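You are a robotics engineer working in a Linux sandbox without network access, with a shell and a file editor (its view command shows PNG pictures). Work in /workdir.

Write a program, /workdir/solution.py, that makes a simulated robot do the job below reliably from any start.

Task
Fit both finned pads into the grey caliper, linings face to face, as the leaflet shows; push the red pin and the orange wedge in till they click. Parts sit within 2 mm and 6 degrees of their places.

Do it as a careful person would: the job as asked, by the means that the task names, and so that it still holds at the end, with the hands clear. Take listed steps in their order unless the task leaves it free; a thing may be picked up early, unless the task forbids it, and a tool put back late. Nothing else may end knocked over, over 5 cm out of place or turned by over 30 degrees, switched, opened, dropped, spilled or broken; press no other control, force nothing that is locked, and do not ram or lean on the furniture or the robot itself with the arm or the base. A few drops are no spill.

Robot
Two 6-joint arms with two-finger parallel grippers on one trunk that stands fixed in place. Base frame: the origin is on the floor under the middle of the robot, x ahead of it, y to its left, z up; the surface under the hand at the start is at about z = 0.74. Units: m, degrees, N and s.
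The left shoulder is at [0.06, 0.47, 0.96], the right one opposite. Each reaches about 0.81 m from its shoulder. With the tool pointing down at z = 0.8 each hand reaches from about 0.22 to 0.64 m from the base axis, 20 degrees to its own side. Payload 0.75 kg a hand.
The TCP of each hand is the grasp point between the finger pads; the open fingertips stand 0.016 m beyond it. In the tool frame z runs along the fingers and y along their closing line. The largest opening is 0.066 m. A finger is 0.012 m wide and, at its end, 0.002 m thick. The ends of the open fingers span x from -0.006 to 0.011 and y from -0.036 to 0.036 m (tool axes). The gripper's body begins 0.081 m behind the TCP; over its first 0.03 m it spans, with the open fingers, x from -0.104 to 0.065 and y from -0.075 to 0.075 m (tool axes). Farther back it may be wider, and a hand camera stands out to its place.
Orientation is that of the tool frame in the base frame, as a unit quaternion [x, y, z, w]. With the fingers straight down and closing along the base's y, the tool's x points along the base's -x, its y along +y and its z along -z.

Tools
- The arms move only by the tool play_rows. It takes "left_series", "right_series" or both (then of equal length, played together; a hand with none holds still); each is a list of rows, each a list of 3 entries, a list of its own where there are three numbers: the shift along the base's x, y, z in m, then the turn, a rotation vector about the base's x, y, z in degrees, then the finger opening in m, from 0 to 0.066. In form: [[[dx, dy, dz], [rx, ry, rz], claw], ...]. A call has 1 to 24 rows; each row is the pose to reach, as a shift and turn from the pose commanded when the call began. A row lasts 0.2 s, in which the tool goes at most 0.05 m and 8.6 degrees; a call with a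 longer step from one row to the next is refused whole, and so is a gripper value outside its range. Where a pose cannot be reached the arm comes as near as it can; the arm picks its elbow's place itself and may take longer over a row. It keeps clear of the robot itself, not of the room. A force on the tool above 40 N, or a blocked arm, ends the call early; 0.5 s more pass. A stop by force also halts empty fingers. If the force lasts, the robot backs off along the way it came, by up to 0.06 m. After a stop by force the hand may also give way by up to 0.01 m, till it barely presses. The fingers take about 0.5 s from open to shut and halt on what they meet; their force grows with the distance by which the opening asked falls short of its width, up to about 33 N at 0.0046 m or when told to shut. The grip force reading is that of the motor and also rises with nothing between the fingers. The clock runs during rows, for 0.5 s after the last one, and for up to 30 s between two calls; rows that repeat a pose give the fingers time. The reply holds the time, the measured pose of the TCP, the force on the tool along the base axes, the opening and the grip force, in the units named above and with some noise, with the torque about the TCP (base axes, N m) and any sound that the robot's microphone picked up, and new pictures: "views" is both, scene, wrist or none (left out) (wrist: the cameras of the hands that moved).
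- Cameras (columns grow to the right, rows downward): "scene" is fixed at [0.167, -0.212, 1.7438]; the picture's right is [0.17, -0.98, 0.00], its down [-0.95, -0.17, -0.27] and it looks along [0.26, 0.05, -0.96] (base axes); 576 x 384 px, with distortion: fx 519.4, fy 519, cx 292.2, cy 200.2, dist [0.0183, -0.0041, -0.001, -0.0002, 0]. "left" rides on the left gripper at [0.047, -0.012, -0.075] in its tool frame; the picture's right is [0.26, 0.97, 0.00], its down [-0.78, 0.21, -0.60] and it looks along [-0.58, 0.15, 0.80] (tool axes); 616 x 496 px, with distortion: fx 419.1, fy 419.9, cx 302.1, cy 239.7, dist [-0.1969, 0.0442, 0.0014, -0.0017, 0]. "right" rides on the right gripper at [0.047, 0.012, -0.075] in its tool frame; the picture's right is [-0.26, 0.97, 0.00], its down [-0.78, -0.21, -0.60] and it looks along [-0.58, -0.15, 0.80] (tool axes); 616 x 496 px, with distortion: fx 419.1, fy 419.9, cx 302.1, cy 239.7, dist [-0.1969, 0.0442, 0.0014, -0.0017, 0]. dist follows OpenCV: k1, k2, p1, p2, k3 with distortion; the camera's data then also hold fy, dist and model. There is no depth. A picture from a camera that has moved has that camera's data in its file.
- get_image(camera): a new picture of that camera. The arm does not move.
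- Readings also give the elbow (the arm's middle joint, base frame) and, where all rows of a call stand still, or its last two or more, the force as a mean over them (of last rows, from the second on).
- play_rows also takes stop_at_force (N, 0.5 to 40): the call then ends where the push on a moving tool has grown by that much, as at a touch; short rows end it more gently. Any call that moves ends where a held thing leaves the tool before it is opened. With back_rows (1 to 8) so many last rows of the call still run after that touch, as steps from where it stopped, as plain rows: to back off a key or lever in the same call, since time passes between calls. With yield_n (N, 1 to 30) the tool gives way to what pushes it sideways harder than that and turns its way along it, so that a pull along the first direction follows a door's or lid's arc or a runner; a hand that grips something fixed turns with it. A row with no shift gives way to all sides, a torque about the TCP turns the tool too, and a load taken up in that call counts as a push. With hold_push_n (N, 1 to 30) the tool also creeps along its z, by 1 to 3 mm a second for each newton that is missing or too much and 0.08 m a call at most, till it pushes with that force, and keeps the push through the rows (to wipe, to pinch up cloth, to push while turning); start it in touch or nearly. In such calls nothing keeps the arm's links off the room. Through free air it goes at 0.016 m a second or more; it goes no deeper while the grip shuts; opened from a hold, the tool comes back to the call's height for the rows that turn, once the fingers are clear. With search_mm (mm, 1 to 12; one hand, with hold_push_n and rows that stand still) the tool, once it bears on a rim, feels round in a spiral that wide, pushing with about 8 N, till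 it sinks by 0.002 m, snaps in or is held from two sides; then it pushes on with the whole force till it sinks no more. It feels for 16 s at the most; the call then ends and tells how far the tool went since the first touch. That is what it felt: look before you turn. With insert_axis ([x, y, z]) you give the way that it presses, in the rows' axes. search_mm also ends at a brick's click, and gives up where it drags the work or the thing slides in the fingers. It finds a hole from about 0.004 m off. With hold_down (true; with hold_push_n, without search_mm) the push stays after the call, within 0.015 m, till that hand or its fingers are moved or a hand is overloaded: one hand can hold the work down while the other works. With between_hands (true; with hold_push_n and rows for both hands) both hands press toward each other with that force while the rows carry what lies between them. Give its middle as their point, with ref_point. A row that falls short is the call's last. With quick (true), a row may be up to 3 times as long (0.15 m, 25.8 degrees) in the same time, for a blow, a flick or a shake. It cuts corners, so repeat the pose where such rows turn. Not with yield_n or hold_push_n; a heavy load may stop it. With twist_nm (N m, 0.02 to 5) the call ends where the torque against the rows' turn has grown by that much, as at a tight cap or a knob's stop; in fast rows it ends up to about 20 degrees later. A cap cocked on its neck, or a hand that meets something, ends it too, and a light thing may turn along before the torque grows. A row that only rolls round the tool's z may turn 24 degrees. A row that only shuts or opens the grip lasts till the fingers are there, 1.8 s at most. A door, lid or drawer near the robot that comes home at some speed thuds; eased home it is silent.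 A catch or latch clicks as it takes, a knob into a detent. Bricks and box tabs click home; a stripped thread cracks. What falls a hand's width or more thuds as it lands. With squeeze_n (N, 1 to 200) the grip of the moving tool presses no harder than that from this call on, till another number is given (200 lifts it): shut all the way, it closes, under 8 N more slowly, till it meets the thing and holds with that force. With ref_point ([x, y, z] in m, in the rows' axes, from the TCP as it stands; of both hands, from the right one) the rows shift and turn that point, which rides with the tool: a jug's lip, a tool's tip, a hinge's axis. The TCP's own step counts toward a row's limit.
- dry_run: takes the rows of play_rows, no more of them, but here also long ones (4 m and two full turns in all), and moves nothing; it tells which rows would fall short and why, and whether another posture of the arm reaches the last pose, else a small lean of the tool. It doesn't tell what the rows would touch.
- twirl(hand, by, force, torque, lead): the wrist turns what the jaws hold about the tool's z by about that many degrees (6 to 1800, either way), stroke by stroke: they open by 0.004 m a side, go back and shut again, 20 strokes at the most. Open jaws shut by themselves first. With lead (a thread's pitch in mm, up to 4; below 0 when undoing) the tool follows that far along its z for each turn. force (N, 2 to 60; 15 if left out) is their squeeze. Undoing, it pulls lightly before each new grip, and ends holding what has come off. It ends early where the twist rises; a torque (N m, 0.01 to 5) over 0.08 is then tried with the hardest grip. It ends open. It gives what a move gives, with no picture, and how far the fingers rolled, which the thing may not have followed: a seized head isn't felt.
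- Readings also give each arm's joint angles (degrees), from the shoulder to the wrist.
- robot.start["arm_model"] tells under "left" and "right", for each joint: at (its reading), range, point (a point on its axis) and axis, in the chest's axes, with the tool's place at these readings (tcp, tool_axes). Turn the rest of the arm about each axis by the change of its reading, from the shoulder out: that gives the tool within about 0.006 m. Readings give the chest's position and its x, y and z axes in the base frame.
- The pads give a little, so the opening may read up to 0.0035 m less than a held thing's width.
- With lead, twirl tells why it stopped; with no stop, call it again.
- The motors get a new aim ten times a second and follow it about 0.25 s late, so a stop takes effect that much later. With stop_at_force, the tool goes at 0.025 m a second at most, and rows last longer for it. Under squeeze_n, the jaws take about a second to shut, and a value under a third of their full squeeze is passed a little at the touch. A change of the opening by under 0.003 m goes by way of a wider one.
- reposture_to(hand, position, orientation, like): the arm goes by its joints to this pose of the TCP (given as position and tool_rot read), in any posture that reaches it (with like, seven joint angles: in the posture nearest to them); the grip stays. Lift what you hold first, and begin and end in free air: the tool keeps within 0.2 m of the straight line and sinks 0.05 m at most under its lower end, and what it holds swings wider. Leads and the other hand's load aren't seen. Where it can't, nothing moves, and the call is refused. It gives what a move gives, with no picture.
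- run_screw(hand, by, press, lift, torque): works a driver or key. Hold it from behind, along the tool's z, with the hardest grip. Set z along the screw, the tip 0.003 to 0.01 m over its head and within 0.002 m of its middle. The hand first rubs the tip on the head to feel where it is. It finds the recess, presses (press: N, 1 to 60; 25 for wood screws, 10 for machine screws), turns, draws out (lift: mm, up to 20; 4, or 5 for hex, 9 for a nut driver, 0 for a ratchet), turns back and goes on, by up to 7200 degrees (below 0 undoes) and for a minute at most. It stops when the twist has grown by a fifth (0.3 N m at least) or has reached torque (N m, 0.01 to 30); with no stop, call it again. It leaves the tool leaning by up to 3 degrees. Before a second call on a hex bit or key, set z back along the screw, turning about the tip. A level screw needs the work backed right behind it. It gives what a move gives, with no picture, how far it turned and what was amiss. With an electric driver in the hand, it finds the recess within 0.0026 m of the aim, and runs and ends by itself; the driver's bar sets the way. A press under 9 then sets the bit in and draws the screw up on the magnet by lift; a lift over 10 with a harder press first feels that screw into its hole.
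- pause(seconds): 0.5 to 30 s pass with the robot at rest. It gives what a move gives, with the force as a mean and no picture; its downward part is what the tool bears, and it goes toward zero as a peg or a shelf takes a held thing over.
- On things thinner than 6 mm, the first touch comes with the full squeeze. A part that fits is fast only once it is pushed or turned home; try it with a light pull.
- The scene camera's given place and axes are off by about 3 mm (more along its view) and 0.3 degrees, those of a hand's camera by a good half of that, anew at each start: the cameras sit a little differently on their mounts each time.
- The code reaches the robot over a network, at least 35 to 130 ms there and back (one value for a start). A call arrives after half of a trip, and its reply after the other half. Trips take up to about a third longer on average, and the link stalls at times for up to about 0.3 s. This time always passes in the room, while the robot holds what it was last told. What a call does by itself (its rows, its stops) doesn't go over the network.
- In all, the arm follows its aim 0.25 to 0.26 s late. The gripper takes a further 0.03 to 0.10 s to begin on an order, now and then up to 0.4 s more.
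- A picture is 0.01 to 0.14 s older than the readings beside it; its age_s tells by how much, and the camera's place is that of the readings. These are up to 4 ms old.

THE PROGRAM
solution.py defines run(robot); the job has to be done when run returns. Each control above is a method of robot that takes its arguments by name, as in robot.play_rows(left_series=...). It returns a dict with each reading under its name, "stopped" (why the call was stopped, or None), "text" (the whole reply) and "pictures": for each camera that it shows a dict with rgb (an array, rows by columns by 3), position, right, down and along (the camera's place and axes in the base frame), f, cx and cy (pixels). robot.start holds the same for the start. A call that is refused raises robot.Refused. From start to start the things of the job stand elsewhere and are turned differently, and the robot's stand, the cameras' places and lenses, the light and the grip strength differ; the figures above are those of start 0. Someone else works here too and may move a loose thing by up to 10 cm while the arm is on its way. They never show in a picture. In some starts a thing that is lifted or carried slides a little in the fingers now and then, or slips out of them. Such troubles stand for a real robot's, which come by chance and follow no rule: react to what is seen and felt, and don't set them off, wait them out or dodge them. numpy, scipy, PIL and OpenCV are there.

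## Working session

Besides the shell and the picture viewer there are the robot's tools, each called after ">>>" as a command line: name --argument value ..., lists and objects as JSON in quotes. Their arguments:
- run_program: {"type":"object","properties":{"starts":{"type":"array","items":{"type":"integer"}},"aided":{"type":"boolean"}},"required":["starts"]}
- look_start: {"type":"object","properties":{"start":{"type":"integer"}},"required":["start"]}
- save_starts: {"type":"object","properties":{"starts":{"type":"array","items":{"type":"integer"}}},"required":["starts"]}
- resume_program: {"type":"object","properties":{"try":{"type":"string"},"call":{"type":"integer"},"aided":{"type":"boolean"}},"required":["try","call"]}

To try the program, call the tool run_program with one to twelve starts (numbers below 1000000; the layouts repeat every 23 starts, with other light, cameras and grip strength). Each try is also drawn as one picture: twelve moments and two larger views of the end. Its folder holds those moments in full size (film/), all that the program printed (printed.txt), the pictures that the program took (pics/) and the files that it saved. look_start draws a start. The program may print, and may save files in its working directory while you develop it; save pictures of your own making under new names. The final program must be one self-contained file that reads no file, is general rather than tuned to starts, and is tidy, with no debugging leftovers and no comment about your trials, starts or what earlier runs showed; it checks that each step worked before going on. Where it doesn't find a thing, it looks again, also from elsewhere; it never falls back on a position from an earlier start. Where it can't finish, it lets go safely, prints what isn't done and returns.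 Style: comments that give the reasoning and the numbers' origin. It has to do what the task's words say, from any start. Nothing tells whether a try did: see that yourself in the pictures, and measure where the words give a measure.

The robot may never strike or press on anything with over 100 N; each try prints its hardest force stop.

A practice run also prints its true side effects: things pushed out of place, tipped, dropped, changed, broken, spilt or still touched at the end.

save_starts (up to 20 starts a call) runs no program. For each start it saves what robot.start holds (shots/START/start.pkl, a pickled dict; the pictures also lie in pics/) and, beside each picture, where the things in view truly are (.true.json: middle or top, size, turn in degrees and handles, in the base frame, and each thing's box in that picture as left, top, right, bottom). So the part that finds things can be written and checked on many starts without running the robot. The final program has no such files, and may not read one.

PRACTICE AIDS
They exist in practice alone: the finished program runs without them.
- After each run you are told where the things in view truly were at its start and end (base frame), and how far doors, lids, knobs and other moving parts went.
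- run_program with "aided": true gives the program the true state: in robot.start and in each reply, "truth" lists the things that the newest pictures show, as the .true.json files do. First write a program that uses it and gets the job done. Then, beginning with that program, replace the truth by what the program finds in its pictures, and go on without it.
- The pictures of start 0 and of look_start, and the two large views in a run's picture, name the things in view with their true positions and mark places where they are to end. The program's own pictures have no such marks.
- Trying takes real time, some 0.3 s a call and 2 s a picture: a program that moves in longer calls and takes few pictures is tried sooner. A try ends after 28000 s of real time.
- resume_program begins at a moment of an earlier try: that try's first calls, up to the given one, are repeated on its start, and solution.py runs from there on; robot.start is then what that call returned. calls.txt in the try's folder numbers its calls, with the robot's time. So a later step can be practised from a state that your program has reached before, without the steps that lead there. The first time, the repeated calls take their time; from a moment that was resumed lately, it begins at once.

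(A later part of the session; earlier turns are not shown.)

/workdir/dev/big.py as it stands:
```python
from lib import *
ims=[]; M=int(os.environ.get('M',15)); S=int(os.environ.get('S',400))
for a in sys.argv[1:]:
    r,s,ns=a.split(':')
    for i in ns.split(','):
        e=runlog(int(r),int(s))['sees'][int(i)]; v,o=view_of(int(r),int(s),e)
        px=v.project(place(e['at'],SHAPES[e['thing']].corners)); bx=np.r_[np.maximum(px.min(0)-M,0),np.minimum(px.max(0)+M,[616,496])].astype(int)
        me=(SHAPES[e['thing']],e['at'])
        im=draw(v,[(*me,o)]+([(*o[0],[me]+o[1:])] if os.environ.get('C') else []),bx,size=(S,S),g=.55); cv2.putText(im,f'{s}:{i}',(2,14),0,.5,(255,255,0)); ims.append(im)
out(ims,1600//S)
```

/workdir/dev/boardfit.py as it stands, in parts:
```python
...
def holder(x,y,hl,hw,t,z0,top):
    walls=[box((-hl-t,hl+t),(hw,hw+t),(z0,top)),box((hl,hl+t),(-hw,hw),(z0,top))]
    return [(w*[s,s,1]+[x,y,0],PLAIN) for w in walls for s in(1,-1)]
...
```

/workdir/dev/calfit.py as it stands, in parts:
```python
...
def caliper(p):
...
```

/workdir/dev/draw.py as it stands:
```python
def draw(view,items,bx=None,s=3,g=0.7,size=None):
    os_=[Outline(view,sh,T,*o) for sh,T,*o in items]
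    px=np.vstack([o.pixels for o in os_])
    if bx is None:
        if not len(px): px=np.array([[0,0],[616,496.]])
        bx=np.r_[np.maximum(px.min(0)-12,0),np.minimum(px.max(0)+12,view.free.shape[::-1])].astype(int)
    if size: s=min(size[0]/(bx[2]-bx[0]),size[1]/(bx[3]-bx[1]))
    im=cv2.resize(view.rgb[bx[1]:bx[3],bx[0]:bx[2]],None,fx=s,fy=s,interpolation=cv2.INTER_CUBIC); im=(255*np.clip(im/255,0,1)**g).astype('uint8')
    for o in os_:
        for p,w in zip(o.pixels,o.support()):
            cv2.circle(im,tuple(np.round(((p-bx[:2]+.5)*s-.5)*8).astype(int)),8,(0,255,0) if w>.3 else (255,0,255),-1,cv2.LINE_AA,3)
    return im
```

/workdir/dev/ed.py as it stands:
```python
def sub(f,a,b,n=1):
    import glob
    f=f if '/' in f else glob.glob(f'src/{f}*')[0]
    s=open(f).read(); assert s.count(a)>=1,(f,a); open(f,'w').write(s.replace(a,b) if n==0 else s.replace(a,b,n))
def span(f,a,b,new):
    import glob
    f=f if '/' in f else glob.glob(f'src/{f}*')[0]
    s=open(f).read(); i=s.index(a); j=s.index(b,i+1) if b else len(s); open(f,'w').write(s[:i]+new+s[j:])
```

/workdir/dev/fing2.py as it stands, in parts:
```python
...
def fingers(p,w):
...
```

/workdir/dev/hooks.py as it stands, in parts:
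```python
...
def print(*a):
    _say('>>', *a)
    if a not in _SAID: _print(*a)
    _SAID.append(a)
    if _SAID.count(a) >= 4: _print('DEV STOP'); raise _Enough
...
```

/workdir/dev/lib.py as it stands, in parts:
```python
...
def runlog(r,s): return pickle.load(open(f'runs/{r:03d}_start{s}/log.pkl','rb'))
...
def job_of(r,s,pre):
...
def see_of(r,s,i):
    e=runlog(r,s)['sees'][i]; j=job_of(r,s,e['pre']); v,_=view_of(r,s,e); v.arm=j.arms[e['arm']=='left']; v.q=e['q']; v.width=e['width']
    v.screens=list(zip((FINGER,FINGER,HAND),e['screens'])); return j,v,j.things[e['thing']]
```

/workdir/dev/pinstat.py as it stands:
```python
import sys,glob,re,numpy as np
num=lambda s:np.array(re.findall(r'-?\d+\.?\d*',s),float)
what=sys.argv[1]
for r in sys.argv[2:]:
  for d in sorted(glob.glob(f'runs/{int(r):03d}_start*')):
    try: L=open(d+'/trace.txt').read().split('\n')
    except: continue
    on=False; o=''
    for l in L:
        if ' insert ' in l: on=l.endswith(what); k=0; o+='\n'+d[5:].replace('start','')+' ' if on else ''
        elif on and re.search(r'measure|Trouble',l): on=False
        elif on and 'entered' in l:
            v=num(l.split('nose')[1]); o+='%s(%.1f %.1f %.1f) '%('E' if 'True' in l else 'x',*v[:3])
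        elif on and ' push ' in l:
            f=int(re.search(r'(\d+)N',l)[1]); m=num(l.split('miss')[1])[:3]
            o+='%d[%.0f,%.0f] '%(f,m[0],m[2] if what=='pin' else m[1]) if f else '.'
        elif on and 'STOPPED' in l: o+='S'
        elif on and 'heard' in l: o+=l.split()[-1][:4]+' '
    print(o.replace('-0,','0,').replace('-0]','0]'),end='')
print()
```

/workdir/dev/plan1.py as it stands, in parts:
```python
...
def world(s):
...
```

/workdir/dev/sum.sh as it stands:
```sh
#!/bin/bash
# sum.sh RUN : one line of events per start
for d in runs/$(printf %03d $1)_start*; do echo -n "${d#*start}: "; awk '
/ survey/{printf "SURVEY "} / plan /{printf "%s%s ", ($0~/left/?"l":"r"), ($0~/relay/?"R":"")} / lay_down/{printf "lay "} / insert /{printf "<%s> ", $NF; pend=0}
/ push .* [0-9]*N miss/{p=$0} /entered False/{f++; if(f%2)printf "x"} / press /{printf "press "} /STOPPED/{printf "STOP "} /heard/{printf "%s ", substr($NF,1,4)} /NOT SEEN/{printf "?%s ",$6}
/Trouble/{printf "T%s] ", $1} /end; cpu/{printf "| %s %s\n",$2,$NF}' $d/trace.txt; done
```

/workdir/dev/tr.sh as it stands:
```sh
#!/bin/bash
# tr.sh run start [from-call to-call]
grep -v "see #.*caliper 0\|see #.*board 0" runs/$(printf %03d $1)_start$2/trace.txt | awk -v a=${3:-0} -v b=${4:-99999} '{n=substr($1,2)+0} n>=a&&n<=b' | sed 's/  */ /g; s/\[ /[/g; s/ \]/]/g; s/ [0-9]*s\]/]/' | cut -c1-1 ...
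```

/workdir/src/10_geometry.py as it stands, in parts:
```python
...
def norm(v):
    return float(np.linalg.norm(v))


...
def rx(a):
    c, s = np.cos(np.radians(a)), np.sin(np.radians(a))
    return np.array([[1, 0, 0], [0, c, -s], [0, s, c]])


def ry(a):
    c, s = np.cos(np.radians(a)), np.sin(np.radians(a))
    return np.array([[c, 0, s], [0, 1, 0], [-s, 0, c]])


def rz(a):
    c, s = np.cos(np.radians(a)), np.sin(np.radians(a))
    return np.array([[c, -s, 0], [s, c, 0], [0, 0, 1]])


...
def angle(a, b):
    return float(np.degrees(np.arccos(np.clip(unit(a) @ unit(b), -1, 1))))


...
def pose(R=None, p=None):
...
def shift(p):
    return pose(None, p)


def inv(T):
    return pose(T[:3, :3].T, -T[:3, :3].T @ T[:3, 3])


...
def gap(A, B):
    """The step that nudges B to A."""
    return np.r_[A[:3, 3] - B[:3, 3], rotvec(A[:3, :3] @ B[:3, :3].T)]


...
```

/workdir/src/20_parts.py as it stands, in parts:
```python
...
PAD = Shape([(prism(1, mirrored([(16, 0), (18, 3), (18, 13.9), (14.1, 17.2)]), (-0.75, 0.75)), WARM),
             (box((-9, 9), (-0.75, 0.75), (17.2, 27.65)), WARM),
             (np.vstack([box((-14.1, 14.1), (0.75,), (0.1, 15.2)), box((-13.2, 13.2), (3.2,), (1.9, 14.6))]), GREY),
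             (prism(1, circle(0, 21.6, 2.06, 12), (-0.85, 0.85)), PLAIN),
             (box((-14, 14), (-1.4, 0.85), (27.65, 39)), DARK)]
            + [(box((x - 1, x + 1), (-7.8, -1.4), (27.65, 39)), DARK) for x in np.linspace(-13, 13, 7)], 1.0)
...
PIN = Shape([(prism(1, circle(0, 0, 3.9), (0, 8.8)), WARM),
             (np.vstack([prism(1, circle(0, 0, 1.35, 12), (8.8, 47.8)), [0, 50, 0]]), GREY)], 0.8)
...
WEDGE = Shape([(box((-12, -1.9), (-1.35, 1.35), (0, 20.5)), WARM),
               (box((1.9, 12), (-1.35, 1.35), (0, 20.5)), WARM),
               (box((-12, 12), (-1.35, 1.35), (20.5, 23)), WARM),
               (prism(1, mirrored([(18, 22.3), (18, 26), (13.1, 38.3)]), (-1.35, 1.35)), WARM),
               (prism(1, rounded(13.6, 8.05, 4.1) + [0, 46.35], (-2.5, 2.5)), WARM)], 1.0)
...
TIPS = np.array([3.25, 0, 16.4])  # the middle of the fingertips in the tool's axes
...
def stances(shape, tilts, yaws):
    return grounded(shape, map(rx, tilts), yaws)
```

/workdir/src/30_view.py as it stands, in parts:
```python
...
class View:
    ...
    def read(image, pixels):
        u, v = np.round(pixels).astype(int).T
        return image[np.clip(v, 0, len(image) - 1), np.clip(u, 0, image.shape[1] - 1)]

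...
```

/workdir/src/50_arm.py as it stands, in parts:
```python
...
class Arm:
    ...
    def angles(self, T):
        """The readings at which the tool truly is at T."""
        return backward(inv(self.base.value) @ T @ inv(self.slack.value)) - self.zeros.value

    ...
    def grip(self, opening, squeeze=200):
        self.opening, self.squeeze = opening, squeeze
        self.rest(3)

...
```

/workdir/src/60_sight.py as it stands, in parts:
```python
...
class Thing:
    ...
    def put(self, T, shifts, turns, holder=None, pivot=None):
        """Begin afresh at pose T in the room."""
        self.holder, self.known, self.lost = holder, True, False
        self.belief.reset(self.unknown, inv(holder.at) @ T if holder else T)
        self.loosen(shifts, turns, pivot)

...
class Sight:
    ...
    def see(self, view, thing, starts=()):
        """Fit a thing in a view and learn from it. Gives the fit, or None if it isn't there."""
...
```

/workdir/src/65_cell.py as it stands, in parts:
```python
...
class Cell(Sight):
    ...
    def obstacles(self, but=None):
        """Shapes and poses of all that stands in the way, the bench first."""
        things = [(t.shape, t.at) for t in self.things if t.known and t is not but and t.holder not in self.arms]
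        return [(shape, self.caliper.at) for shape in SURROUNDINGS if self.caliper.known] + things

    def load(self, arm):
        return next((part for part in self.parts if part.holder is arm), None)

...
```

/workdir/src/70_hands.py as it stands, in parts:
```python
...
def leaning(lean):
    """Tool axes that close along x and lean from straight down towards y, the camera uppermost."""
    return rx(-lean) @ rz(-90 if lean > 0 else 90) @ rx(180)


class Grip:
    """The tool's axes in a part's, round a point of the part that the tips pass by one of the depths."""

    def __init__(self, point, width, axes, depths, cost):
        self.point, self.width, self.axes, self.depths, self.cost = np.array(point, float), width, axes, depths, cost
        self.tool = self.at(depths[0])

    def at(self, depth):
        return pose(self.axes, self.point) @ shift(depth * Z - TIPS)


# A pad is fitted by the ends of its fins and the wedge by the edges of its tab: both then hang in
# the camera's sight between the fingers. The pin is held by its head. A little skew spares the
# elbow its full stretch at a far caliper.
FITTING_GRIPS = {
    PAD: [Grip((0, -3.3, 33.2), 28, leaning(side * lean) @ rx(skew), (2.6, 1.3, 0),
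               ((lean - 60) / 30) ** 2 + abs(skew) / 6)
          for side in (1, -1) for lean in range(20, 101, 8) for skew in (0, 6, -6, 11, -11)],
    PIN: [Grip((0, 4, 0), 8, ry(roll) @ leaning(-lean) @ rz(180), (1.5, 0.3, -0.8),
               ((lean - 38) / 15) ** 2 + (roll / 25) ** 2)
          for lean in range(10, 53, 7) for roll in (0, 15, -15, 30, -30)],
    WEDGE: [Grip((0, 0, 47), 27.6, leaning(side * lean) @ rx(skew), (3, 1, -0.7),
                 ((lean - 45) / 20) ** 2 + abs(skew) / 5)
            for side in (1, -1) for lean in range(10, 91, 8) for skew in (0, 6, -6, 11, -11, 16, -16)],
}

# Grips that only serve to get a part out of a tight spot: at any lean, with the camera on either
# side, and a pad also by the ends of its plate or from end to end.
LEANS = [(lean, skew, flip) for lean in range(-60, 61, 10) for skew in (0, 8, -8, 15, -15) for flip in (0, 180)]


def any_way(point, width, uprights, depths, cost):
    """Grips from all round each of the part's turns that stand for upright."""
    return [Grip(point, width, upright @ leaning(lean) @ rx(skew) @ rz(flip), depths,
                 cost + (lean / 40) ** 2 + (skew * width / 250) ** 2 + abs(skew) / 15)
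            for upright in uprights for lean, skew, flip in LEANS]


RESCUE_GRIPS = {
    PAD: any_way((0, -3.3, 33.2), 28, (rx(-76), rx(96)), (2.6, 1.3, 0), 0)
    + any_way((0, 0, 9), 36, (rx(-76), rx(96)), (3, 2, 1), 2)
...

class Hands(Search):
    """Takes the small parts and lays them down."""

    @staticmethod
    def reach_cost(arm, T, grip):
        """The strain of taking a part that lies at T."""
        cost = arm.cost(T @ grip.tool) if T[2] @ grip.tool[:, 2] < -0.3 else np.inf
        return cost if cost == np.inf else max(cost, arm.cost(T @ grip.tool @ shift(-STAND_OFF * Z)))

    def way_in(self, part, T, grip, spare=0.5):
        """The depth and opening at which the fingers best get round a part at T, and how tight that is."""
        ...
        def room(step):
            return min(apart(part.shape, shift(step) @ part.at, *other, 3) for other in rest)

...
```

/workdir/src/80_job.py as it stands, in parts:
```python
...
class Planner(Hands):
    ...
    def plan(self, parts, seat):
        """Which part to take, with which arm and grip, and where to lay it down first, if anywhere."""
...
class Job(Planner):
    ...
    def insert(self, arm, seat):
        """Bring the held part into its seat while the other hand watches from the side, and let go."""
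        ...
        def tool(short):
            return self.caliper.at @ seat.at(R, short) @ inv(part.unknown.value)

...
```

```bash
cd /workdir; bash dev/sum.sh 29; python3 dev/pinstat.py pin 29; bash dev/tr.sh 29 114 20 241 | grep -v "see #\|entered" | cut -c1-120; python3 dev/plan1.py 22
```

```text
103: SURVEY l <pad> r <pad> r <pin> snap l <wedge> snap pop' snap | 484s] 151s
105: SURVEY l <pad> lR lay r <pad> r <pin> press snap T[198] l <wedge> snap | 599s] 160s
108: SURVEY l <pad> r <pad> ?pad ?pad STOP T[115] xlay r <pad> x?pin r <pin> press snap T[244] SURVEY r <wedge> snap | 754s] 215s
109: SURVEY l <pad> r <pad> r <pin> snap r <wedge> snap | 488s] 164s
111: SURVEY l <pad> xxxxxlR lay r <pad> r <pin> press snap r <wedge> snap | 677s] 195s
113: SURVEY l <pad> r <pad> r <pin> snap l <wedge> snap | 498s] 158s
114: SURVEY l <pad> xlR lay T[107] T[108] SURVEY lR lay r <pad> T[176] xlay r <pad> T[198] lay r <pad> T[220] lay r <pad> T[241] | 620s] 225s

029_103 .E(0.2 -33.7 -0.8) .......3[1,-1] 3[0,0] 3[0,0] 3[1,0] 3[0,0] snap 3[0,0] E(0.0 -0.0 0.0) 
029_105 .E(0.4 -33.6 -0.1) .......3[1,-1] 6[0,0] 6[-1,0] 6[0,0] E(0.0 -3.4 -0.0) 
029_108 .E(0.5 -33.7 0.2) ....3[0,0] 1[0,0] 4[0,0] 7[0,0] 5[0,0] 5[0,1] E(-0.0 -3.5 0.0) 
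029_109 .E(0.5 -34.9 0.1) ....3[0,0] 3[0,1] 1[0,0] 4[0,0] 4[0,0] 4[0,0] 4[0,0] 4[0,0] snap 2[0,0] E(0.0 -0.3 -0.0) 
029_111 .E(0.6 -35.3 -0.4) ....3[0,0] 1[1,0] 1[1,0] 4[1,0] 4[1,0] 4[0,0] 4[0,0] E(0.0 -4.2 0.0) 
029_113 .E(1.0 -35.5 -0.6) ....3[0,0] 1[0,0] 1[1,-1] 4[1,0] 4[0,0] 4[0,0] 4[0,0] snap 4[0,0] E(0.0 -0.7 -0.0) 
[31] inspect pad
[36] inspect pad
[40] plan first pad [363. 289. 743.] left w28 lean 68 skew -0 0s
[40] take pad left 
[48] insert left first pad
[59] push [0.2 0.6 -9.7] 0N miss [0.4 0.3 3.2] F [-15.2, 5.8, 7.7] w 26.8 q2 91
[61] push [-0. 0. 3.5] 0N miss [-0. -0.1 -0.8] F [4.1, -2.2, -7.6] w 26.8 q2 91
[62] push [0. 0.1 3.5] 0N miss [-0.3 -0.1 -1.4] F [11.6, -5.4, -8.7] w 26.8 q2 91
[63] push [0.3 0.1 3.5] 0N miss [0.3 0. 0.3] F [11.1, -4.6, -9.0] w 26.8 q2 91
[64] push [-0.3 -0. 3.5] 0N miss [-0.2 -0.4 0.3] F [2.3, -1.3, -8.2] w 26.8 q2 91
[74] push [-0.2 -0.3 -8.4] 0N miss [0. 0.2 0.8] F [-0.7, 0.7, 5.3] w 26.8 q2 91
[76] push [0.1 -0.2 -3.5] 0N miss [0.1 0.6 0.] F [-8.4, 3.0, 5.5] w 26.8 q2 91
[77] push [-0.1 -0.6 -3.5] 0N miss [-0.3 0.4 -0.1] F [-1.8, 1.9, 5.0] w 26.8 q2 91
[78] push [0.3 -0.4 -3.5] 0N miss [-0.3 0.1 -0.2] F [-2.9, 2.4, 5.4] w 26.8 q2 91
[79] push [0.3 -0.1 -3.5] 0N miss [-0.3 0.3 0.4] F [-1.0, 2.0, 5.8] w 26.8 q2 91
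[80] push [0.3 -0.3 -2.7] 0N miss [0.6 0.1 1.6] F [-12.0, 6.2, 6.3] w 26.8 q2 91
[81] push [-0.6 -0.1 -1.6] 3N miss [-0.4 0.2 -2.9] F [2.2, 0.3, 5.7] w 26.8 q2 91
[86] measure pad first pad
[91] inspect pad
[96] plan second pad [520. 194. 744.] left w28 lean 106 skew -8 relay 2s
[96] take pad left 
[104] lay_down left 
[107] >> Trouble: stopped in row 9 (left hand): the held thing left the tool.
[108] >> Trouble: the left hand does not hold the pad.
[108] survey
[132] inspect pad
[138] plan second pad [521. 197. 744.] left w28 lean 106 skew -0 relay 2s
[138] take pad left 
[145] lay_down left 
[151] push [0.7 -0.3 -4.2] 0N miss [-0.2 -0. 2.] F [-11.0, 16.2, 6.9] w 26.8 q2 62
[153] inspect pad
[157] plan second pad [293. -1. 743.] right w28 lean 68 skew -11 3s
[157] take pad right 
[170] insert right second pad
[176] >> Trouble: the second pad is held so that its seat is out of reach.
[177] lay_down right
[182] push [-0.8 -0.2 -6.6] 0N miss [1. 1.6 2.2] F [-3.7, -10.8, 4.6] w 26.8 q2 55
[184] inspect pad
[189] plan second pad [299. 61. 743.] right w28 lean 68 skew -11 4s
[189] take pad right 
[197] insert right second pad
[198] >> Trouble: the second pad is held so that its seat is out of reach.
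[199] lay_down right
[203] push [0.1 -1.3 -6.3] 0N miss [0.5 0.2 0.] F [1.1, 6.2, 3.5] w 26.8 q2 61
[205] inspect pad
[210] plan second pad [294. 60. 743.] right w28 lean 68 skew -11 3s
[210] take pad right 
[219] insert right second pad
[220] >> Trouble: the second pad is held so that its seat is out of reach.
[221] lay_down right
[225] push [-0.3 0.1 -5.3] 0N miss [0.4 0.3 0.6] F [-0.4, -1.7, 3.1] w 27.0 q2 57
[227] inspect pad
[232] plan second pad [293. 60. 743.] right w28 lean 61 skew -11 3s
[232] take pad right 
[240] insert right second pad
[241] >> Trouble: the second pad is held so that its seat is out of reach.
[241] peak 311 MB
[241] end; cpu 225s
22 [500. 130.] l28/68(0.1 0.0) | l28/106/-8(0.0 1.8)>r28/68/-11(0.0 1.0)s2.8 | r8/45(0.0 0.9)s1.0 | l28/26 | 7s
```

```bash
cd /workdir && bash dev/tr.sh 29 114 157 176 | cut -c1-120; cat > dev/t2.py <<'EOF'
from lib import *
L=runlog(29,114)
for w in L['extra']['worlds'][3:]:
    j=job_of(29,114,w['pre']); seat=j.seats[1]; part=j.things[w['parts'][0]]; arm=j.arms[0]
    p=j.plan([part],seat); g=p[2]
    print('zeros',arm.zeros.value,'base',arm.base.value[:3,3],'cal',j.caliper.at[:3,3])
    print(' plan',[arm.angles(j.caliper.at@seat.at(seat.turns[0],s)@g.tool).round() for s in (38,4)])
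for i,e in enumerate(L['sees']):
    if e['held'] and e['arm']=='right':
        j,v,t=see_of(29,114,i); j.see(v,t); arm=j.arms[0]; seat=j.seats[1]
        print(i,'in hand vs planned',gap(inv(t.unknown.value),t.grip.tool).round(1),[arm.angles(j.caliper.at@seat.at(seat.turns[0],s)@inv(t.unknown.value)).round() for s in (38,4)])
EOF
python3 dev/t2.py
```

```text
[157] see #81 l pad 0.62 n306 [-0.1 0.5 -0.4 -0.5 -0.1 0.1]
[157] see #82 l pad 0.58 n326 [0.2 -0. 0.7 0.4 0.1 -0.]
[157] plan second pad [293. -1. 743.] right w28 lean 68 skew -11 3s
[157] take pad right 
[161] see #84 r pad 0.49 n335 [0.1 -0. -0.1 0.2 0.1 0.]
[163] see #86 r pad 0.50 n333 [0.1 0.1 -0. -0. 0. 0.]
[170] insert right second pad
[171] see #88 r pad 0.60 n280 [0.3 1.1 0.4 3.7 -0.4 1.2]
[174] see #90 r pad 0.58 n278 [0.5 1.2 -0.7 -0.9 -1.2 -4.6]
[176] see #92 l pad 0.57 n366 [0.1 -0.1 0.1 -0.5 -0.1 -0.2]
[176] >> Trouble: the second pad is held so that its seat is out of reach.
[176] entered False nose [3. 2.2 47.7] tail [2.2 2.9 47.6]
zeros [-0.09 -0.14 -0.16  0.28  0.38 -0.01] base [  59.06 -469.64  960.23] cal [498.47 131.01 740.25]
 plan [array([46., 60., 49., 79., 30., 85.]), array([46., 64., 48., 84., 29., 79.])]
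zeros [-0.05 -0.19 -0.18  0.28  0.41  0.01] base [  59.67 -469.94  960.08] cal [498.5  130.96 740.18]
 plan [array([46., 60., 49., 79., 30., 85.]), array([46., 64., 48., 84., 29., 79.])]
zeros [-0.05 -0.21 -0.15  0.28  0.41  0.01] base [  59.8  -469.93  960.02] cal [498.5  130.95 740.18]
 plan [array([46., 60., 49., 79., 30., 85.]), array([46., 64., 48., 84., 29., 79.])]
zeros [-0.04 -0.2  -0.16  0.28  0.41  0.01] base [  59.86 -470.02  960.02] cal [498.51 130.94 740.18]
 plan [array([46., 60., 49., 79., 30., 85.]), array([46., 64., 48., 84., 29., 79.])]
88 in hand vs planned [-0.6  3.1  0.4 -1.4 -1.9  2.9] [array([45., 62., 46., 79., 35., 86.]), array([45., 65., 46., 83., 34., 81.])]
90 in hand vs planned [-1.8  4.7  0.8 -2.2 -3.1  7.5] [array([43., 65., 40., 76., 42., 89.]), array([43., 69., 39., 79., 41., 85.])]
94 in hand vs planned [-1.9  4.7  0.7 -2.6 -3.3  7.7] [array([43., 65., 39., 77., 42., 89.]), array([43., 69., 38., 80., 41., 85.])]
99 in hand vs planned [-1.1  4.   1.5 -0.9 -2.4  4.9] [array([44., 63., 44., 76., 38., 89.]), array([44., 66., 43., 80., 37., 84.])]
100 in hand vs planned [-1.2  4.   1.5 -0.9 -2.5  5.1] [array([44., 63., 43., 76., 38., 89.]), array([44., 67., 43., 79., 37., 84.])]
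105 in hand vs planned [ -1.    2.3  -1.  -11.9  -1.    4.4] [array([ 44.,  65.,  48., 101.,  39.,  66.]), array([ 44.,  69.,  46., 104.,  40.,  62.])]
106 in hand vs planned [ -1.1   2.3  -1.  -12.1  -1.3   4.7] [array([ 44.,  65.,  47., 100.,  40.,  66.]), array([ 44.,  69.,  45., 103.,  40.,  63.])]
111 in hand vs planned [-1.2  3.4  0.8 -3.5 -2.9  4.9] [array([ 45.,  64.,  38.,  62.,  39., 101.]), array([45., 67., 38., 66., 38., 97.])]
```

```bash
cd /workdir && python3 - <<'EOF'
import pickle
d=pickle.load(open('shots/22/start.pkl','rb'))
m=d['arm_model']['right']
print([ (j['range']) for j in m['joints']] if 'joints' in m else m)
EOF
bash dev/tr.sh 29 108 95 120 | cut -c1-130;  bash dev/tr.sh 29 108 140 246 | cut -c1-130; bash dev/tr.sh 29 105 188 202 | cut -c1-130
```

```text
{'at': [55.63, 34.69, 0.0, 50.64, 0.05, 95.61, 55.49], 'range': [[-175.0, 175.0], [-104.0, 70.0], [0.0, 0.0], [2.0, 178.0], [-175.0, 175.0], [-105.0, 126.0], [-175.0, 175.0]], 'point': [[0.06, -0.47, -0.0481], [0.06, -0.47, 0.0], [0.06, -0.47, 0.0], [0.184, -0.2887, 0.2128], [0.2966, -0.1241, 0.229], [0.3528, -0.0419, 0.2372], [0.3518, -0.0432, 0.1324]], 'axis': [[0.0, 0.0, 1.0], [-0.8254, 0.5645, 0.0], [0.0, 0.0, 0.0], [-0.8254, 0.5645, 0.0], [0.5627, 0.8227, 0.0813], [-0.8254, 0.5645, 0.0008], [-0.01, -0.0132, -0.9999]], 'slides': [False, False, False, False, False, False, False], 'tcp': [0.3509, -0.0445, 0.0375], 'tool_axes': [[-1.0, -0.0017, 0.0092], [-0.0018, 0.9999, -0.0132], [-0.0092, -0.0132, -0.9999]]}
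[98] insert right second pad
[99] see #50 r pad NOT SEEN 
[102] see #52 r pad 0.48 n291 [-1.6 -9.3 -8.7 -18. 1.2 -4.3]
[104] see #54 l pad 0.45 n376 [-0.1 -0.1 -0.2 -0.4 -0.2 -0.2]
[112] see #56 r pad 0.31 n285 [-0.4 -4. -0.7 -10.5 1.1 -0.8]
[113] see #58 l pad NOT SEEN 
[113] see #59 l pad 0.42 n377 [1. -11.4 -9.6 -41.9 1.1 -6.6]
[115] STOPPED
[115] >> Trouble: stopped in row 6 (right hand): the force on the tool passed its limit at 40 N (the readings are from after the s
[115] entered False nose [11.1 -13.9 61.7] tail [11.6 -4.1 60.4]
[116] lay_down right
[117] see #61 r pad 0.49 n293 [-1.2 0.7 0.4 0.3 0.5 0.2]
[143] insert right second pad
[144] see #67 r pad 0.56 n273 [-0. 0.1 0.1 0.4 0.2 0.]
[146] see #69 r pad 0.47 n273 [0. -0.1 0.1 0.1 -0.1 0.1]
[148] see #71 l pad 0.65 n354 [0. -0.4 0.6 -0.6 0. -0.1]
[150] see #73 r pad 0.42 n273 [-0. 0.1 -0.2 0.4 0. 0.]
[151] see #75 l pad 0.60 n360 [0.1 0.3 -0.1 -0.5 0. -0.]
[155] push [-0.5 -0.3 -8.6] 0N miss [0.9 0.1 3.7] F [0.8, 1.0, 6.9] w 26.9 q2 89
[156] see #77 l pad 0.57 n325 [0.1 -0. 0.6 -0.3 -0.1 -0.3]
[156] entered False nose [0.8 0.2 24.] tail [0.7 0.2 24.]
[157] push [0. 0. 3.5] 0N miss [0.8 0.1 1.9] F [-0.2, 0.7, -8.6] w 26.9 q2 89
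[158] push [-0.8 -0.1 3.5] 0N miss [0.5 0.4 1.6] F [14.4, 5.6, -7.1] w 26.9 q2 89
[159] push [-0.5 -0.4 1.5] 0N miss [0.5 0.2 3.4] F [16.4, 5.9, -7.4] w 26.9 q2 89
[160] entered False nose [1.1 0.2 39.1] tail [1. 0.2 39.1]
[161] see #79 l pad 0.61 n357 [0. 0. -0.1 0. -0.1 -0.3]
[163] see #81 r pad 0.43 n273 [-0.1 -0.1 -0.4 0.6 0.1 0.4]
[164] see #83 l pad 0.57 n358 [0. -0.1 0.1 -0.4 0. -0.]
[168] push [0.5 0.1 -8.6] 0N miss [0.9 0.2 5.1] F [-6.2, -3.6, 9.5] w 26.9 q2 89
[169] see #85 l pad 0.55 n311 [0. 0.1 0. -0.6 0. -0.3]
[169] entered True nose [-0.3 -0.1 19.7] tail [-0.1 0.2 19.6]
[170] push [0.2 -0.2 -3.5] 0N miss [-0.3 0.1 0.7] F [-5.3, -0.6, 4.5] w 26.9 q2 89
[171] push [0.3 -0.1 -3.5] 0N miss [-0.1 0.1 -0.2] F [-15.1, -4.0, 4.7] w 26.9 q2 89
[174] entered True nose [0.2 0.2 0.] tail [0.4 -0.3 0.]
[174] entered True nose [0. -0. 13.5] tail [-0. -0. 13.5]
[174] measure pad second pad
[179] see #88 l pad 0.55 n262 [0.1 0.2 -1.8 -0.9 -0.1 0.1]
[179] see #89 l pad 0.47 n259 [-0.2 -0. 0.2 0.1 -0.1 0.2]
[179] entered True nose [-0. -0.1 0.4] tail [-0.2 0.4 0.4]
[179] inspect pin
[182] see #90 r pin board NOT SEEN 
[184] see #93 r pin 0.41 n131 [4.6 7.6 -0.4 -1.5 0.8 0.]
[184] see #94 r pin 0.46 n139 [0.1 0.2 -1.3 2.2 -1.1 0.]
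[184] plan pin [437. -226. 766.] right w8 lean 38 skew 0 0s
[184] take pin right 
[187] see #97 r pin 0.49 n99 [0.3 0. 0.1 0. -0. -0.1]
[189] see #100 r pin 0.51 n90 [-0. -0. 0.1 -0. 0. -0.1]
[192] insert right pin
[193] see #102 r pin 0.58 n29 [0.9 -0.2 1.1 1.5 -0.8 -0.9]
[195] see #104 r pin 0.53 n32 [-0.1 0.3 0.6 0.1 0. 0.4]
[197] see #107 l pin 0.75 n128 [-0. 0.3 -0. 0.7 -0. 0.]
[199] see #109 r pin 0.45 n32 [0. -0. 0. -0.1 0. 0.]
[200] see #112 l pin 0.69 n131 [-0. 0.4 0.2 0. 0. 0.4]
[206] push [-0.5 9.9 0.1] 0N miss [0. -0.4 -0.6] F [-13.6, -6.3, 3.4] w 6.7 q2 89
[207] see #114 l pin 0.64 n112 [0. 0.6 0.3 1. -0. 0.]
[207] entered True nose [0.5 -33.7 0.2] tail [0.2 -33.7 -0.7]
[208] push [-0.2 3.5 0.7] 0N miss [0.6 -0.3 -0.1] F [-16.2, -6.6, 2.3] w 6.7 q2 88
[209] push [-0.5 3.5 0.1] 0N miss [0.4 0. -0.2] F [-9.8, -4.7, 3.1] w 6.7 q2 88
[210] push [-0.3 3.5 0.2] 0N miss [0.5 -0.9 -0.2] F [-16.6, -8.1, 2.1] w 6.7 q2 87
[211] push [-0.5 3.5 0.2] 0N miss [0.5 -2.8 -0.2] F [-12.6, -8.1, 2.4] w 6.7 q2 87
[212] push [-0.5 3.5 0.2] 3N miss [-0.2 1.7 -0.] F [-13.4, -8.8, 3.1] w 6.7 q2 86
[213] push [0.3 3.5 0.] 1N miss [0.5 -2. -0.] F [-15.6, -9.9, 2.3] w 6.7 q2 86
[214] push [-0.5 3.5 0.] 4N miss [0.5 -2.1 -0.1] F [-14.4, -12.6, 2.5] w 6.7 q2 86
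[215] push [-0.5 3.5 0.1] 7N miss [-0.3 2.9 0.4] F [-14.2, -12.9, 1.4] w 6.7 q2 85
[216] push [0.3 3.5 -0.4] 5N miss [0.5 0.4 -0.5] F [-16.4, -12.4, 4.0] w 6.7 q2 85
[217] push [-0.5 1.5 0.5] 5N miss [0.4 0.6 1.1] F [-6.9, -9.8, -9.4] w 6.7 q2 84
[220] entered True nose [-0. -3.5 0.] tail [-0. -3.5 0.]
[220] measure pin pin
[225] see #117 r pin 0.57 n64 [0.1 0.2 0.1 -0.3 0. 0.2]
[225] see #118 r pin 0.31 n54 [0. 0. -0. -0. 0. 0.1]
[225] entered True nose [-0. -3.8 -0.] tail [0.2 -3.8 0.2]
[225] press pin pin
[230] push [-0.2 3.5 -0.6] 0N miss [-0.7 0.5 0.] F [-12.2, -6.1, 3.8] w 0.0 q2 92
[231] push [0.7 3.5 -0.] 0N miss [0.6 -3.4 -0.5] F [-15.0, -8.4, 4.2] w 0.0 q2 92
[232] push [-0.6 3.5 0.5] 3N miss [-0.1 -1.8 0.6] F [-11.3, -10.5, 3.2] w 0.0 q2 91
[233] !! ['heard: snap']
[233] push [0.2 3.5 -0.6] 6N miss [-0.4 -1. 0.4] F [-10.6, -13.3, 4.3] w 0.0 q2 91
[235] push [-0. -27.1 16.1] 0N miss [-0.3 0.1 1.1] F [14.6, 6.1, -8.9] w 0.0 q2 93
[235] entered True nose [-0. -3.8 -0.] tail [0.2 -3.8 0.2]
[235] measure pin pin
[240] see #121 r pin 0.62 n62 [0.2 0.5 0.7 0.6 -0. -0.1]
[240] see #122 r pin 0.32 n52 [-0.1 0. 0.1 0.1 -0. 0.]
[240] entered True nose [0.2 0.5 0.9] tail [0.1 0.5 0.4]
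[240] inspect wedge
[244] >> Trouble: the wedge is not to be found.
[244] survey
[193] push [-0.2 3.5 0.8] 0N miss [-0.4 -0.7 -0.2] F [-18.8, -14.5, 3.4] w 0.0 q2 57
[194] push [0.4 3.5 0.2] 0N miss [-0.3 -2.4 -1.] F [-20.0, -17.3, 3.9] w 0.0 q2 56
[195] push [0.3 3.5 1.] 3N miss [-0.2 -2.3 -0.9] F [-20.5, -21.1, 3.9] w 0.0 q2 55
[196] !! ['heard: snap']
[196] push [0.2 3.5 0.9] 6N miss [-0.1 -1.1 -0.4] F [-25.1, -29.5, 4.7] w 0.0 q2 55
[198] >> Trouble: stopped in row 1 (right hand): the force on the tool passed its limit at 40 N (the readings are from after the s
[200] entered True nose [-0.3 -2.5 -0.1] tail [0.1 -2.5 0.2]
[200] measure pin pin
```

```bash
cd /workdir && bash dev/tr.sh 29 108 85 99 | cut -c1-130; python3 - <<'EOF'
import sys; sys.path.insert(0,'dev')
from lib import *
L=runlog(29,108)
for n in range(94,118):
    nm,k,d=L['log'][n]; print(n,nm[:4],list(k)[0][:5],len(k.get('right_series',[])),np.array(d['right_position'])*1000,np.array(d['right_joint angles'])[[0,1,3,4,5,6]],d['right_width'],d['right_wrist_force'])
EOF
M=90 S=400 python3 dev/big.py 29:108:48,50,52,54,56,58,59,61
```

```text
[87] see #46 r pad 0.51 n307 [-0.1 -0.4 -0.4 1.1 -1.8 0.2]
[87] see #47 r pad 0.40 n343 [-0.1 0.2 0.7 -0.8 1.4 -0.1]
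[87] plan second pad [567. -252. 743.] right w28 lean 60 skew -6 1s
[87] take pad right 
[89] see #48 r pad 0.41 n338 [0.4 -0. 0.1 -0.2 0.5 -0.]
[91] see #49 r pad 0.43 n307 [-0.1 0.2 0.2 -0.1 -0. -0.1]
[98] insert right second pad
[99] see #50 r pad NOT SEEN 
94 play right 6 [ 556.2 -257.3  763.8] [ 18.8  44.4  82.1  18.   41.8 -32.9] 0.0333 [3.8, 3.5, 7.1]
95 play right 6 [ 555.2 -261.   761.3] [ 18.5  44.7  82.1  18.   42.2 -32.9] 0.0328 [-8.1, -1.8, 3.9]
96 play right 6 [ 556.4 -260.6  761.9] [ 18.5  44.6  82.1  18.   41.9 -33. ] 0.033 [8.8, 2.3, -7.4]
97 play right 3 [ 557.3 -260.1  762.8] [ 18.5  44.6  82.1  18.2  41.7 -33.4] 0.027 [5.0, 2.8, 0.3]
98 play right 11 [ 557.8 -261.5  789.4] [ 18.4  41.5  82.   16.9  44.6 -31.9] 0.027 [1.2, 0.2, -8.3]
99 play right 1 [ 558.2 -261.4  789.9] [ 18.4  41.5  82.   16.9  44.6 -32. ] 0.027 [3.2, 1.0, -0.1]
100 play right 21 [ 497.6 -192.2  958.8] [14.1 23.  99.3 75.  57.9 60.7] 0.027 [15.0, 5.3, -4.3]
101 play right 4 [ 504.4 -132.5  904.8] [21.1 32.7 94.9 82.4 51.3 56.3] 0.027 [-12.1, -7.3, 5.4]
102 play right 1 [ 504.5 -132.4  904.8] [21.1 32.7 94.9 82.4 51.3 56.3] 0.027 [-1.6, 0.9, -0.3]
103 play left_ 0 [ 504.6 -132.8  904.9] [21.1 32.7 94.8 82.2 51.4 56.4] 0.027 [-0.6, 1.6, -0.8]
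104 play left_ 0 [ 504.7 -132.8  904.9] [21.1 32.7 94.8 82.1 51.4 56.4] 0.027 [-1.1, 0.1, -0.3]
105 play right 10 [ 510.  -131.8  902.3] [18.  41.6 92.9 99.  67.6 39.2] 0.0269 [-12.6, -2.3, 11.3]
106 play right 6 [ 509.1 -132.6  902.8] [17.9 41.6 92.9 98.9 68.1 39.2] 0.0269 [-4.1, 0.5, 13.2]
107 play right 6 [ 509.7 -132.5  902.7] [17.9 41.6 92.8 99.1 68.  39.2] 0.0269 [-9.4, -4.2, 16.2]
108 play right 6 [ 509.8 -131.5  902.5] [18.  41.7 92.8 99.2 67.8 38.9] 0.0269 [1.0, -1.1, 16.1]
109 play right 6 [ 509.9 -131.9  902.2] [18.  41.7 92.8 99.  67.8 39.2] 0.0269 [-5.4, -0.5, 17.7]
110 play right 6 [ 510.5 -132.7  902.2] [17.9 41.7 92.8 99.  67.8 39.4] 0.0269 [-2.4, 0.3, 20.0]
111 play right 6 [ 510.1 -131.6  902.3] [18.  41.7 92.7 99.1 67.8 39.1] 0.0269 [0.3, 0.2, 20.9]
112 play right 1 [ 510.1 -131.6  902.5] [18.  41.7 92.7 99.1 67.8 39.1] 0.0269 [1.5, 0.6, 8.6]
113 play left_ 0 [ 510.1 -131.7  902.6] [18.  41.7 92.7 99.  67.8 39.2] 0.0269 [1.0, 1.0, 7.5]
114 play right 11 [ 519.2 -138.2  922.7] [ 16.7  43.7  91.2 105.2  75.   37.3] 0.0269 [6.6, 2.1, 0.8]
115 repo hand 0 [ 519.2 -138.2  922.5] [ 16.7  43.7  91.2 105.1  74.9  37.2] 0.0269 [2.2, 0.7, 6.3]
116 play right 11 [ 517.7 -139.9  938.6] [ 16.5  40.9  91.9 103.5  73.9  40.2] 0.0269 [14.6, 4.4, -8.9]
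117 play right 1 [ 516.7 -139.9  937.6] [ 16.5  40.9  92.1 103.3  73.9  39.4] 0.0269 [4.2, 0.5, 3.4]
```

View /workdir/v/a.png

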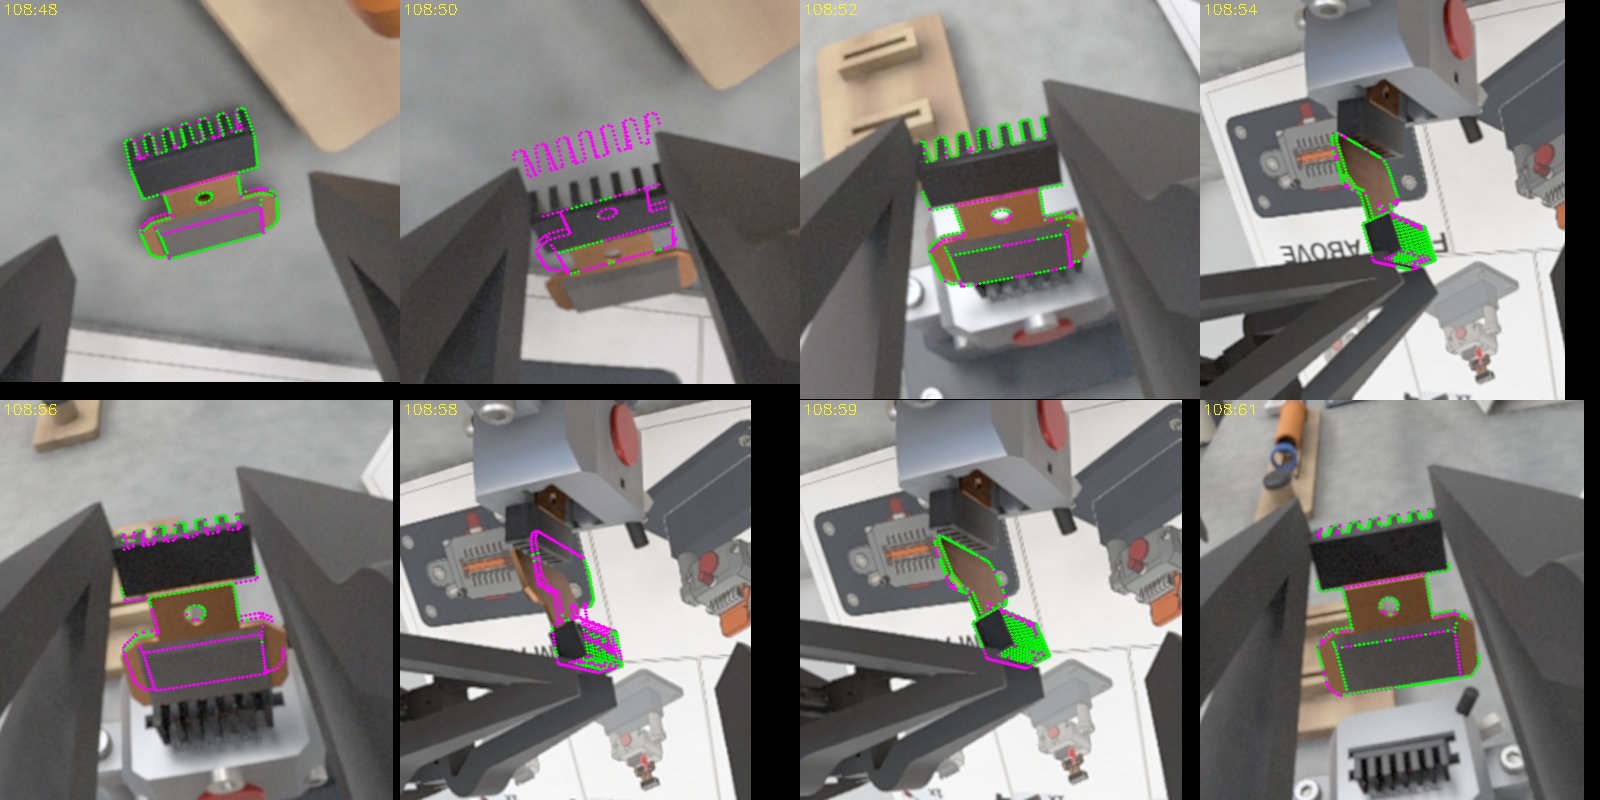

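```bash
cd /workdir && cat > dev/t3.py <<'EOF'
from lib import *
rows=[]
for r in (23,25,28,29):
  for d in sorted(glob.glob(f'runs/{r:03d}_start*')):
    s=int(d.split('start')[1])
    try: L=runlog(r,s)
    except: continue
    last=None
    for i,e in enumerate(L['sees']):
        k,h,g=e['pre']['things'][e['thing']]
        if h<2 or not e['score']:
            if h<2 and e['thing']>=4: last=None
            continue
        if e['held'] or last==e['thing']: continue
        last=e['thing']; j=job_of(r,s,e['pre']); t=j.things[e['thing']]; H=inv(e['at'])@t.holder.at
        sk=lambda T:90-angle(T[:3,2],X)
        g_=gap(H@shift(TIPS),t.grip.tool@shift(TIPS))
        rows.append((t.name,abs(round(sk(t.grip.tool))),round(sk(H)*(np.sign(round(sk(t.grip.tool))) or 1),1),round(angle(t.grip.tool[:3,2],-Z)),round(norm(g_[1:3]),1),round(g_[3],1)))
for n in ('pad','wedge','pin'):
    for k in sorted({r[1] for r in rows if r[0]==n}):
        print(n,k,'kept',*sorted(float(r[2]) for r in rows if r[:2]==(n,k)))
    print(' slid',*sorted(r[4] for r in rows if r[0]==n)[::-1][:25]); print(' swung',*sorted((float(r[5]) for r in rows if r[0]==n),key=abs)[::-1][:25])
EOF
python3 dev/t3.py
```

```text
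pad 0 kept -0.6 -0.5 -0.5 -0.4 -0.3 -0.3 -0.2 -0.2 -0.2 -0.2 -0.2 -0.2 -0.1 -0.1 -0.0 0.0 0.0 0.0 0.0 0.1 0.1 0.1 0.1 0.1 0.1 0.1 0.2 0.2 0.2 0.2 0.3 0.3 0.3 0.3 0.3 0.3 0.3 0.3 0.4 0.4 0.5 0.5 0.5 0.6 0.7 0.9
pad 6 kept 0.4 0.7 1.2 2.0 2.8 4.3 4.4 4.6 5.0 5.1 5.8
pad 11 kept 2.2 2.6 6.6 8.7 9.0 9.9 10.2
 slid 11.5 5.1 4.6 4.6 4.5 3.9 3.9 3.3 3.3 2.5 2.3 2.3 2.3 2.2 2.2 2.1 1.9 1.7 1.7 1.6 1.6 1.5 1.5 1.5 1.4
 swung 18.4 -18.1 7.9 4.9 -3.4 3.3 3.1 3.0 -2.9 -2.7 -2.7 -2.5 2.2 2.0 1.8 1.6 1.5 -1.4 0.8 -0.8 -0.7 -0.7 0.7 -0.6 -0.5
wedge 0 kept -1.4 -1.0 -0.7 -0.6 -0.6 -0.5 -0.4 -0.4 -0.4 -0.3 -0.3 -0.2 -0.2 -0.0 0.2 0.3 0.5 1.4 2.2
wedge 6 kept 3.4 4.6 6.7
wedge 11 kept 7.1
wedge 16 kept 17.1 18.1
 slid 4.0 3.2 2.3 1.9 1.8 1.7 1.6 1.6 1.6 1.5 1.4 1.3 1.1 1.0 1.0 0.9 0.9 0.9 0.9 0.7 0.6 0.6 0.5 0.2 0.2
 swung -4.6 1.9 1.9 1.8 -1.6 1.5 1.5 -1.4 -1.1 -0.8 -0.7 0.6 -0.6 0.6 0.5 -0.5 -0.5 -0.3 -0.3 -0.3 -0.3 -0.2 -0.1 -0.1 0.0
pin 0 kept -1.4 -1.1 -0.9 -0.7 -0.6 -0.5 -0.4 -0.3 -0.3 -0.3 -0.3 -0.2 -0.2 -0.2 -0.1 -0.1 -0.1 0.0 0.1 0.1 0.3 0.4 0.4
pin 12 kept 11.2 12.1 12.1 12.1 13.3
pin 13 kept 13.3
 slid 2.3 2.0 1.9 1.7 1.7 1.7 1.5 1.5 1.5 1.2 1.2 1.1 1.1 1.1 1.1 1.0 0.9 0.9 0.8 0.8 0.8 0.8 0.6 0.6 0.6
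 swung -6.1 -4.2 -3.7 -2.2 -2.1 1.7 -1.5 -1.4 -1.3 -1.2 -0.9 0.8 0.8 0.8 -0.6 0.6 -0.6 -0.6 0.5 -0.5 -0.4 -0.3 0.3 -0.2 0.2
```

```bash
cd /workdir && cp -r src keep/src029 && python3 - <<'EOF'
exec(open('dev/ed.py').read())
span('70',"class Grip:","class Hands(Search)",'''class Grip:
    """The tool's axes in a part's, round a point of the part that the tips pass by one of the depths.

    A skew about the tool's x helps to get at a part, but the fingers may then square it up."""

    def __init__(self, point, width, axes, skew, depths, cost):
        self.point, self.width, self.depths, self.cost = np.array(point, float), width, depths, cost
        self.square, self.tool = (pose(axes @ rx(a), point) @ shift(depths[0] * Z - TIPS) for a in (0, skew))

    def at(self, depth):
        return self.tool @ shift((depth - self.depths[0]) * Z)


# A pad is fitted by the ends of its fins and the wedge by the edges of its tab: both then hang in
# the camera's sight between the fingers. The pin is held by its head.
FITTING_GRIPS = {
    PAD: [Grip((0, -3.3, 33.2), 28, leaning(side * lean), skew, (2.6, 1.3, 0),
               ((lean - 60) / 30) ** 2 + abs(skew) / 4)
          for side in (1, -1) for lean in range(20, 101, 8) for skew in (0, 6, -6, 11, -11)],
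    PIN: [Grip((0, 4, 0), 8, ry(roll) @ leaning(-lean) @ rz(180), 0, (1.5, 0.3, -0.8),
               ((lean - 38) / 15) ** 2 + (roll / 25) ** 2)
          for lean in range(10, 53, 7) for roll in (0, 15, -15, 30, -30)],
    WEDGE: [Grip((0, 0, 47), 27.6, leaning(side * lean), skew, (3, 1, -0.7),
                 ((lean - 45) / 20) ** 2 + abs(skew) / 5)
            for side in (1, -1) for lean in range(10, 91, 8) for skew in (0, 6, -6, 11, -11, 16, -16)],
}

# Grips that only serve to get a part out of a tight spot: at any lean, with the camera on either
# side, and a pad also by the ends of its plate or from end to end.
LEANS = [(lean, skew, flip) for lean in range(-60, 61, 10) for skew in (0, 8, -8, 15, -15) for flip in (0, 180)]


def any_way(point, width, uprights, depths, cost):
    """Grips from all round each of the part's turns that stand for upright."""
    return [Grip(point, width, upright @ leaning(lean) @ rz(flip), skew, depths,
                 cost + (lean / 40) ** 2 + (skew * width / 250) ** 2 + abs(skew) / 15)
            for upright in uprights for lean, skew, flip in LEANS]


RESCUE_GRIPS = {
    PAD: any_way((0, -3.3, 33.2), 28, (rx(-76), rx(96)), (2.6, 1.3, 0), 0)
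    + any_way((0, 0, 9), 36, (rx(-76), rx(96)), (3, 2, 1), 2)
    + any_way((0, -3.3, 20), 39.5, (rx(-76) @ rz(90), rx(96) @ rz(90)), (2.4, 1.7, 1), 2),
    PIN: any_way((0, 4.5, 0), 8, [np.eye(3)], (2, 0.6, -0.8), 0),
    WEDGE: any_way((0, 0, 47), 27.6, (rx(-90), rx(0), rx(90)), (3, 1, -0.7), 0),
}


''')
EOF
cat > dev/t2.py <<'EOF'
from plan1 import *
j=world(22); bench=j.obstacles()[:1]; pad=j.pads[0]; pad.put(shift([300,150,740])@stances(PAD,[76],[0])[0],1,1)
for g in RESCUE_GRIPS[PAD]:
    if norm(g.tool-g.square)>0 or g.width>39 or pad.at[2]@g.tool[:,2]>-.3: continue
    ok=[t for t in range(-5,-97,-5) if j.room(shift([300,150,742])@stances(PAD,[t],[0])[0]@g.tool,g.width+8,bench,1)>.5]
    if ok: print(g.width,round(lean(g)),'cam up' if g.tool[2,0]>0 else 'cam down',round(g.cost,1),j.way_in(pad,pad.at,g),ok[-1])
EOF
python3 dev/t2.py
```

```text
28 16 cam down 2.2 ([], inf) -45
28 16 cam up 2.2 ([], inf) -35
28 26 cam down 1.6 ([], inf) -40
28 26 cam up 1.6 ([1.3, 39.0], 0.6627543315341352) -25
28 36 cam down 1.0 ([2.6, 39.0], 2.878787074513967) -30
28 36 cam up 1.0 ([2.6, 39.0], 0.0) -15
28 46 cam down 0.6 ([2.6, 39.0], 0.0) -20
28 46 cam up 0.6 ([2.6, 39.0], 0.0) -5
28 56 cam down 0.2 ([2.6, 39.0], 0.0) -10
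36 16 cam down 4.2 ([], inf) -35
36 16 cam up 4.2 ([], inf) -25
36 26 cam down 3.6 ([], inf) -25
36 26 cam up 3.6 ([], inf) -15
36 36 cam down 3.0 ([], inf) -15
36 36 cam up 3.0 ([], inf) -5
36 46 cam down 2.6 ([], inf) -5
```

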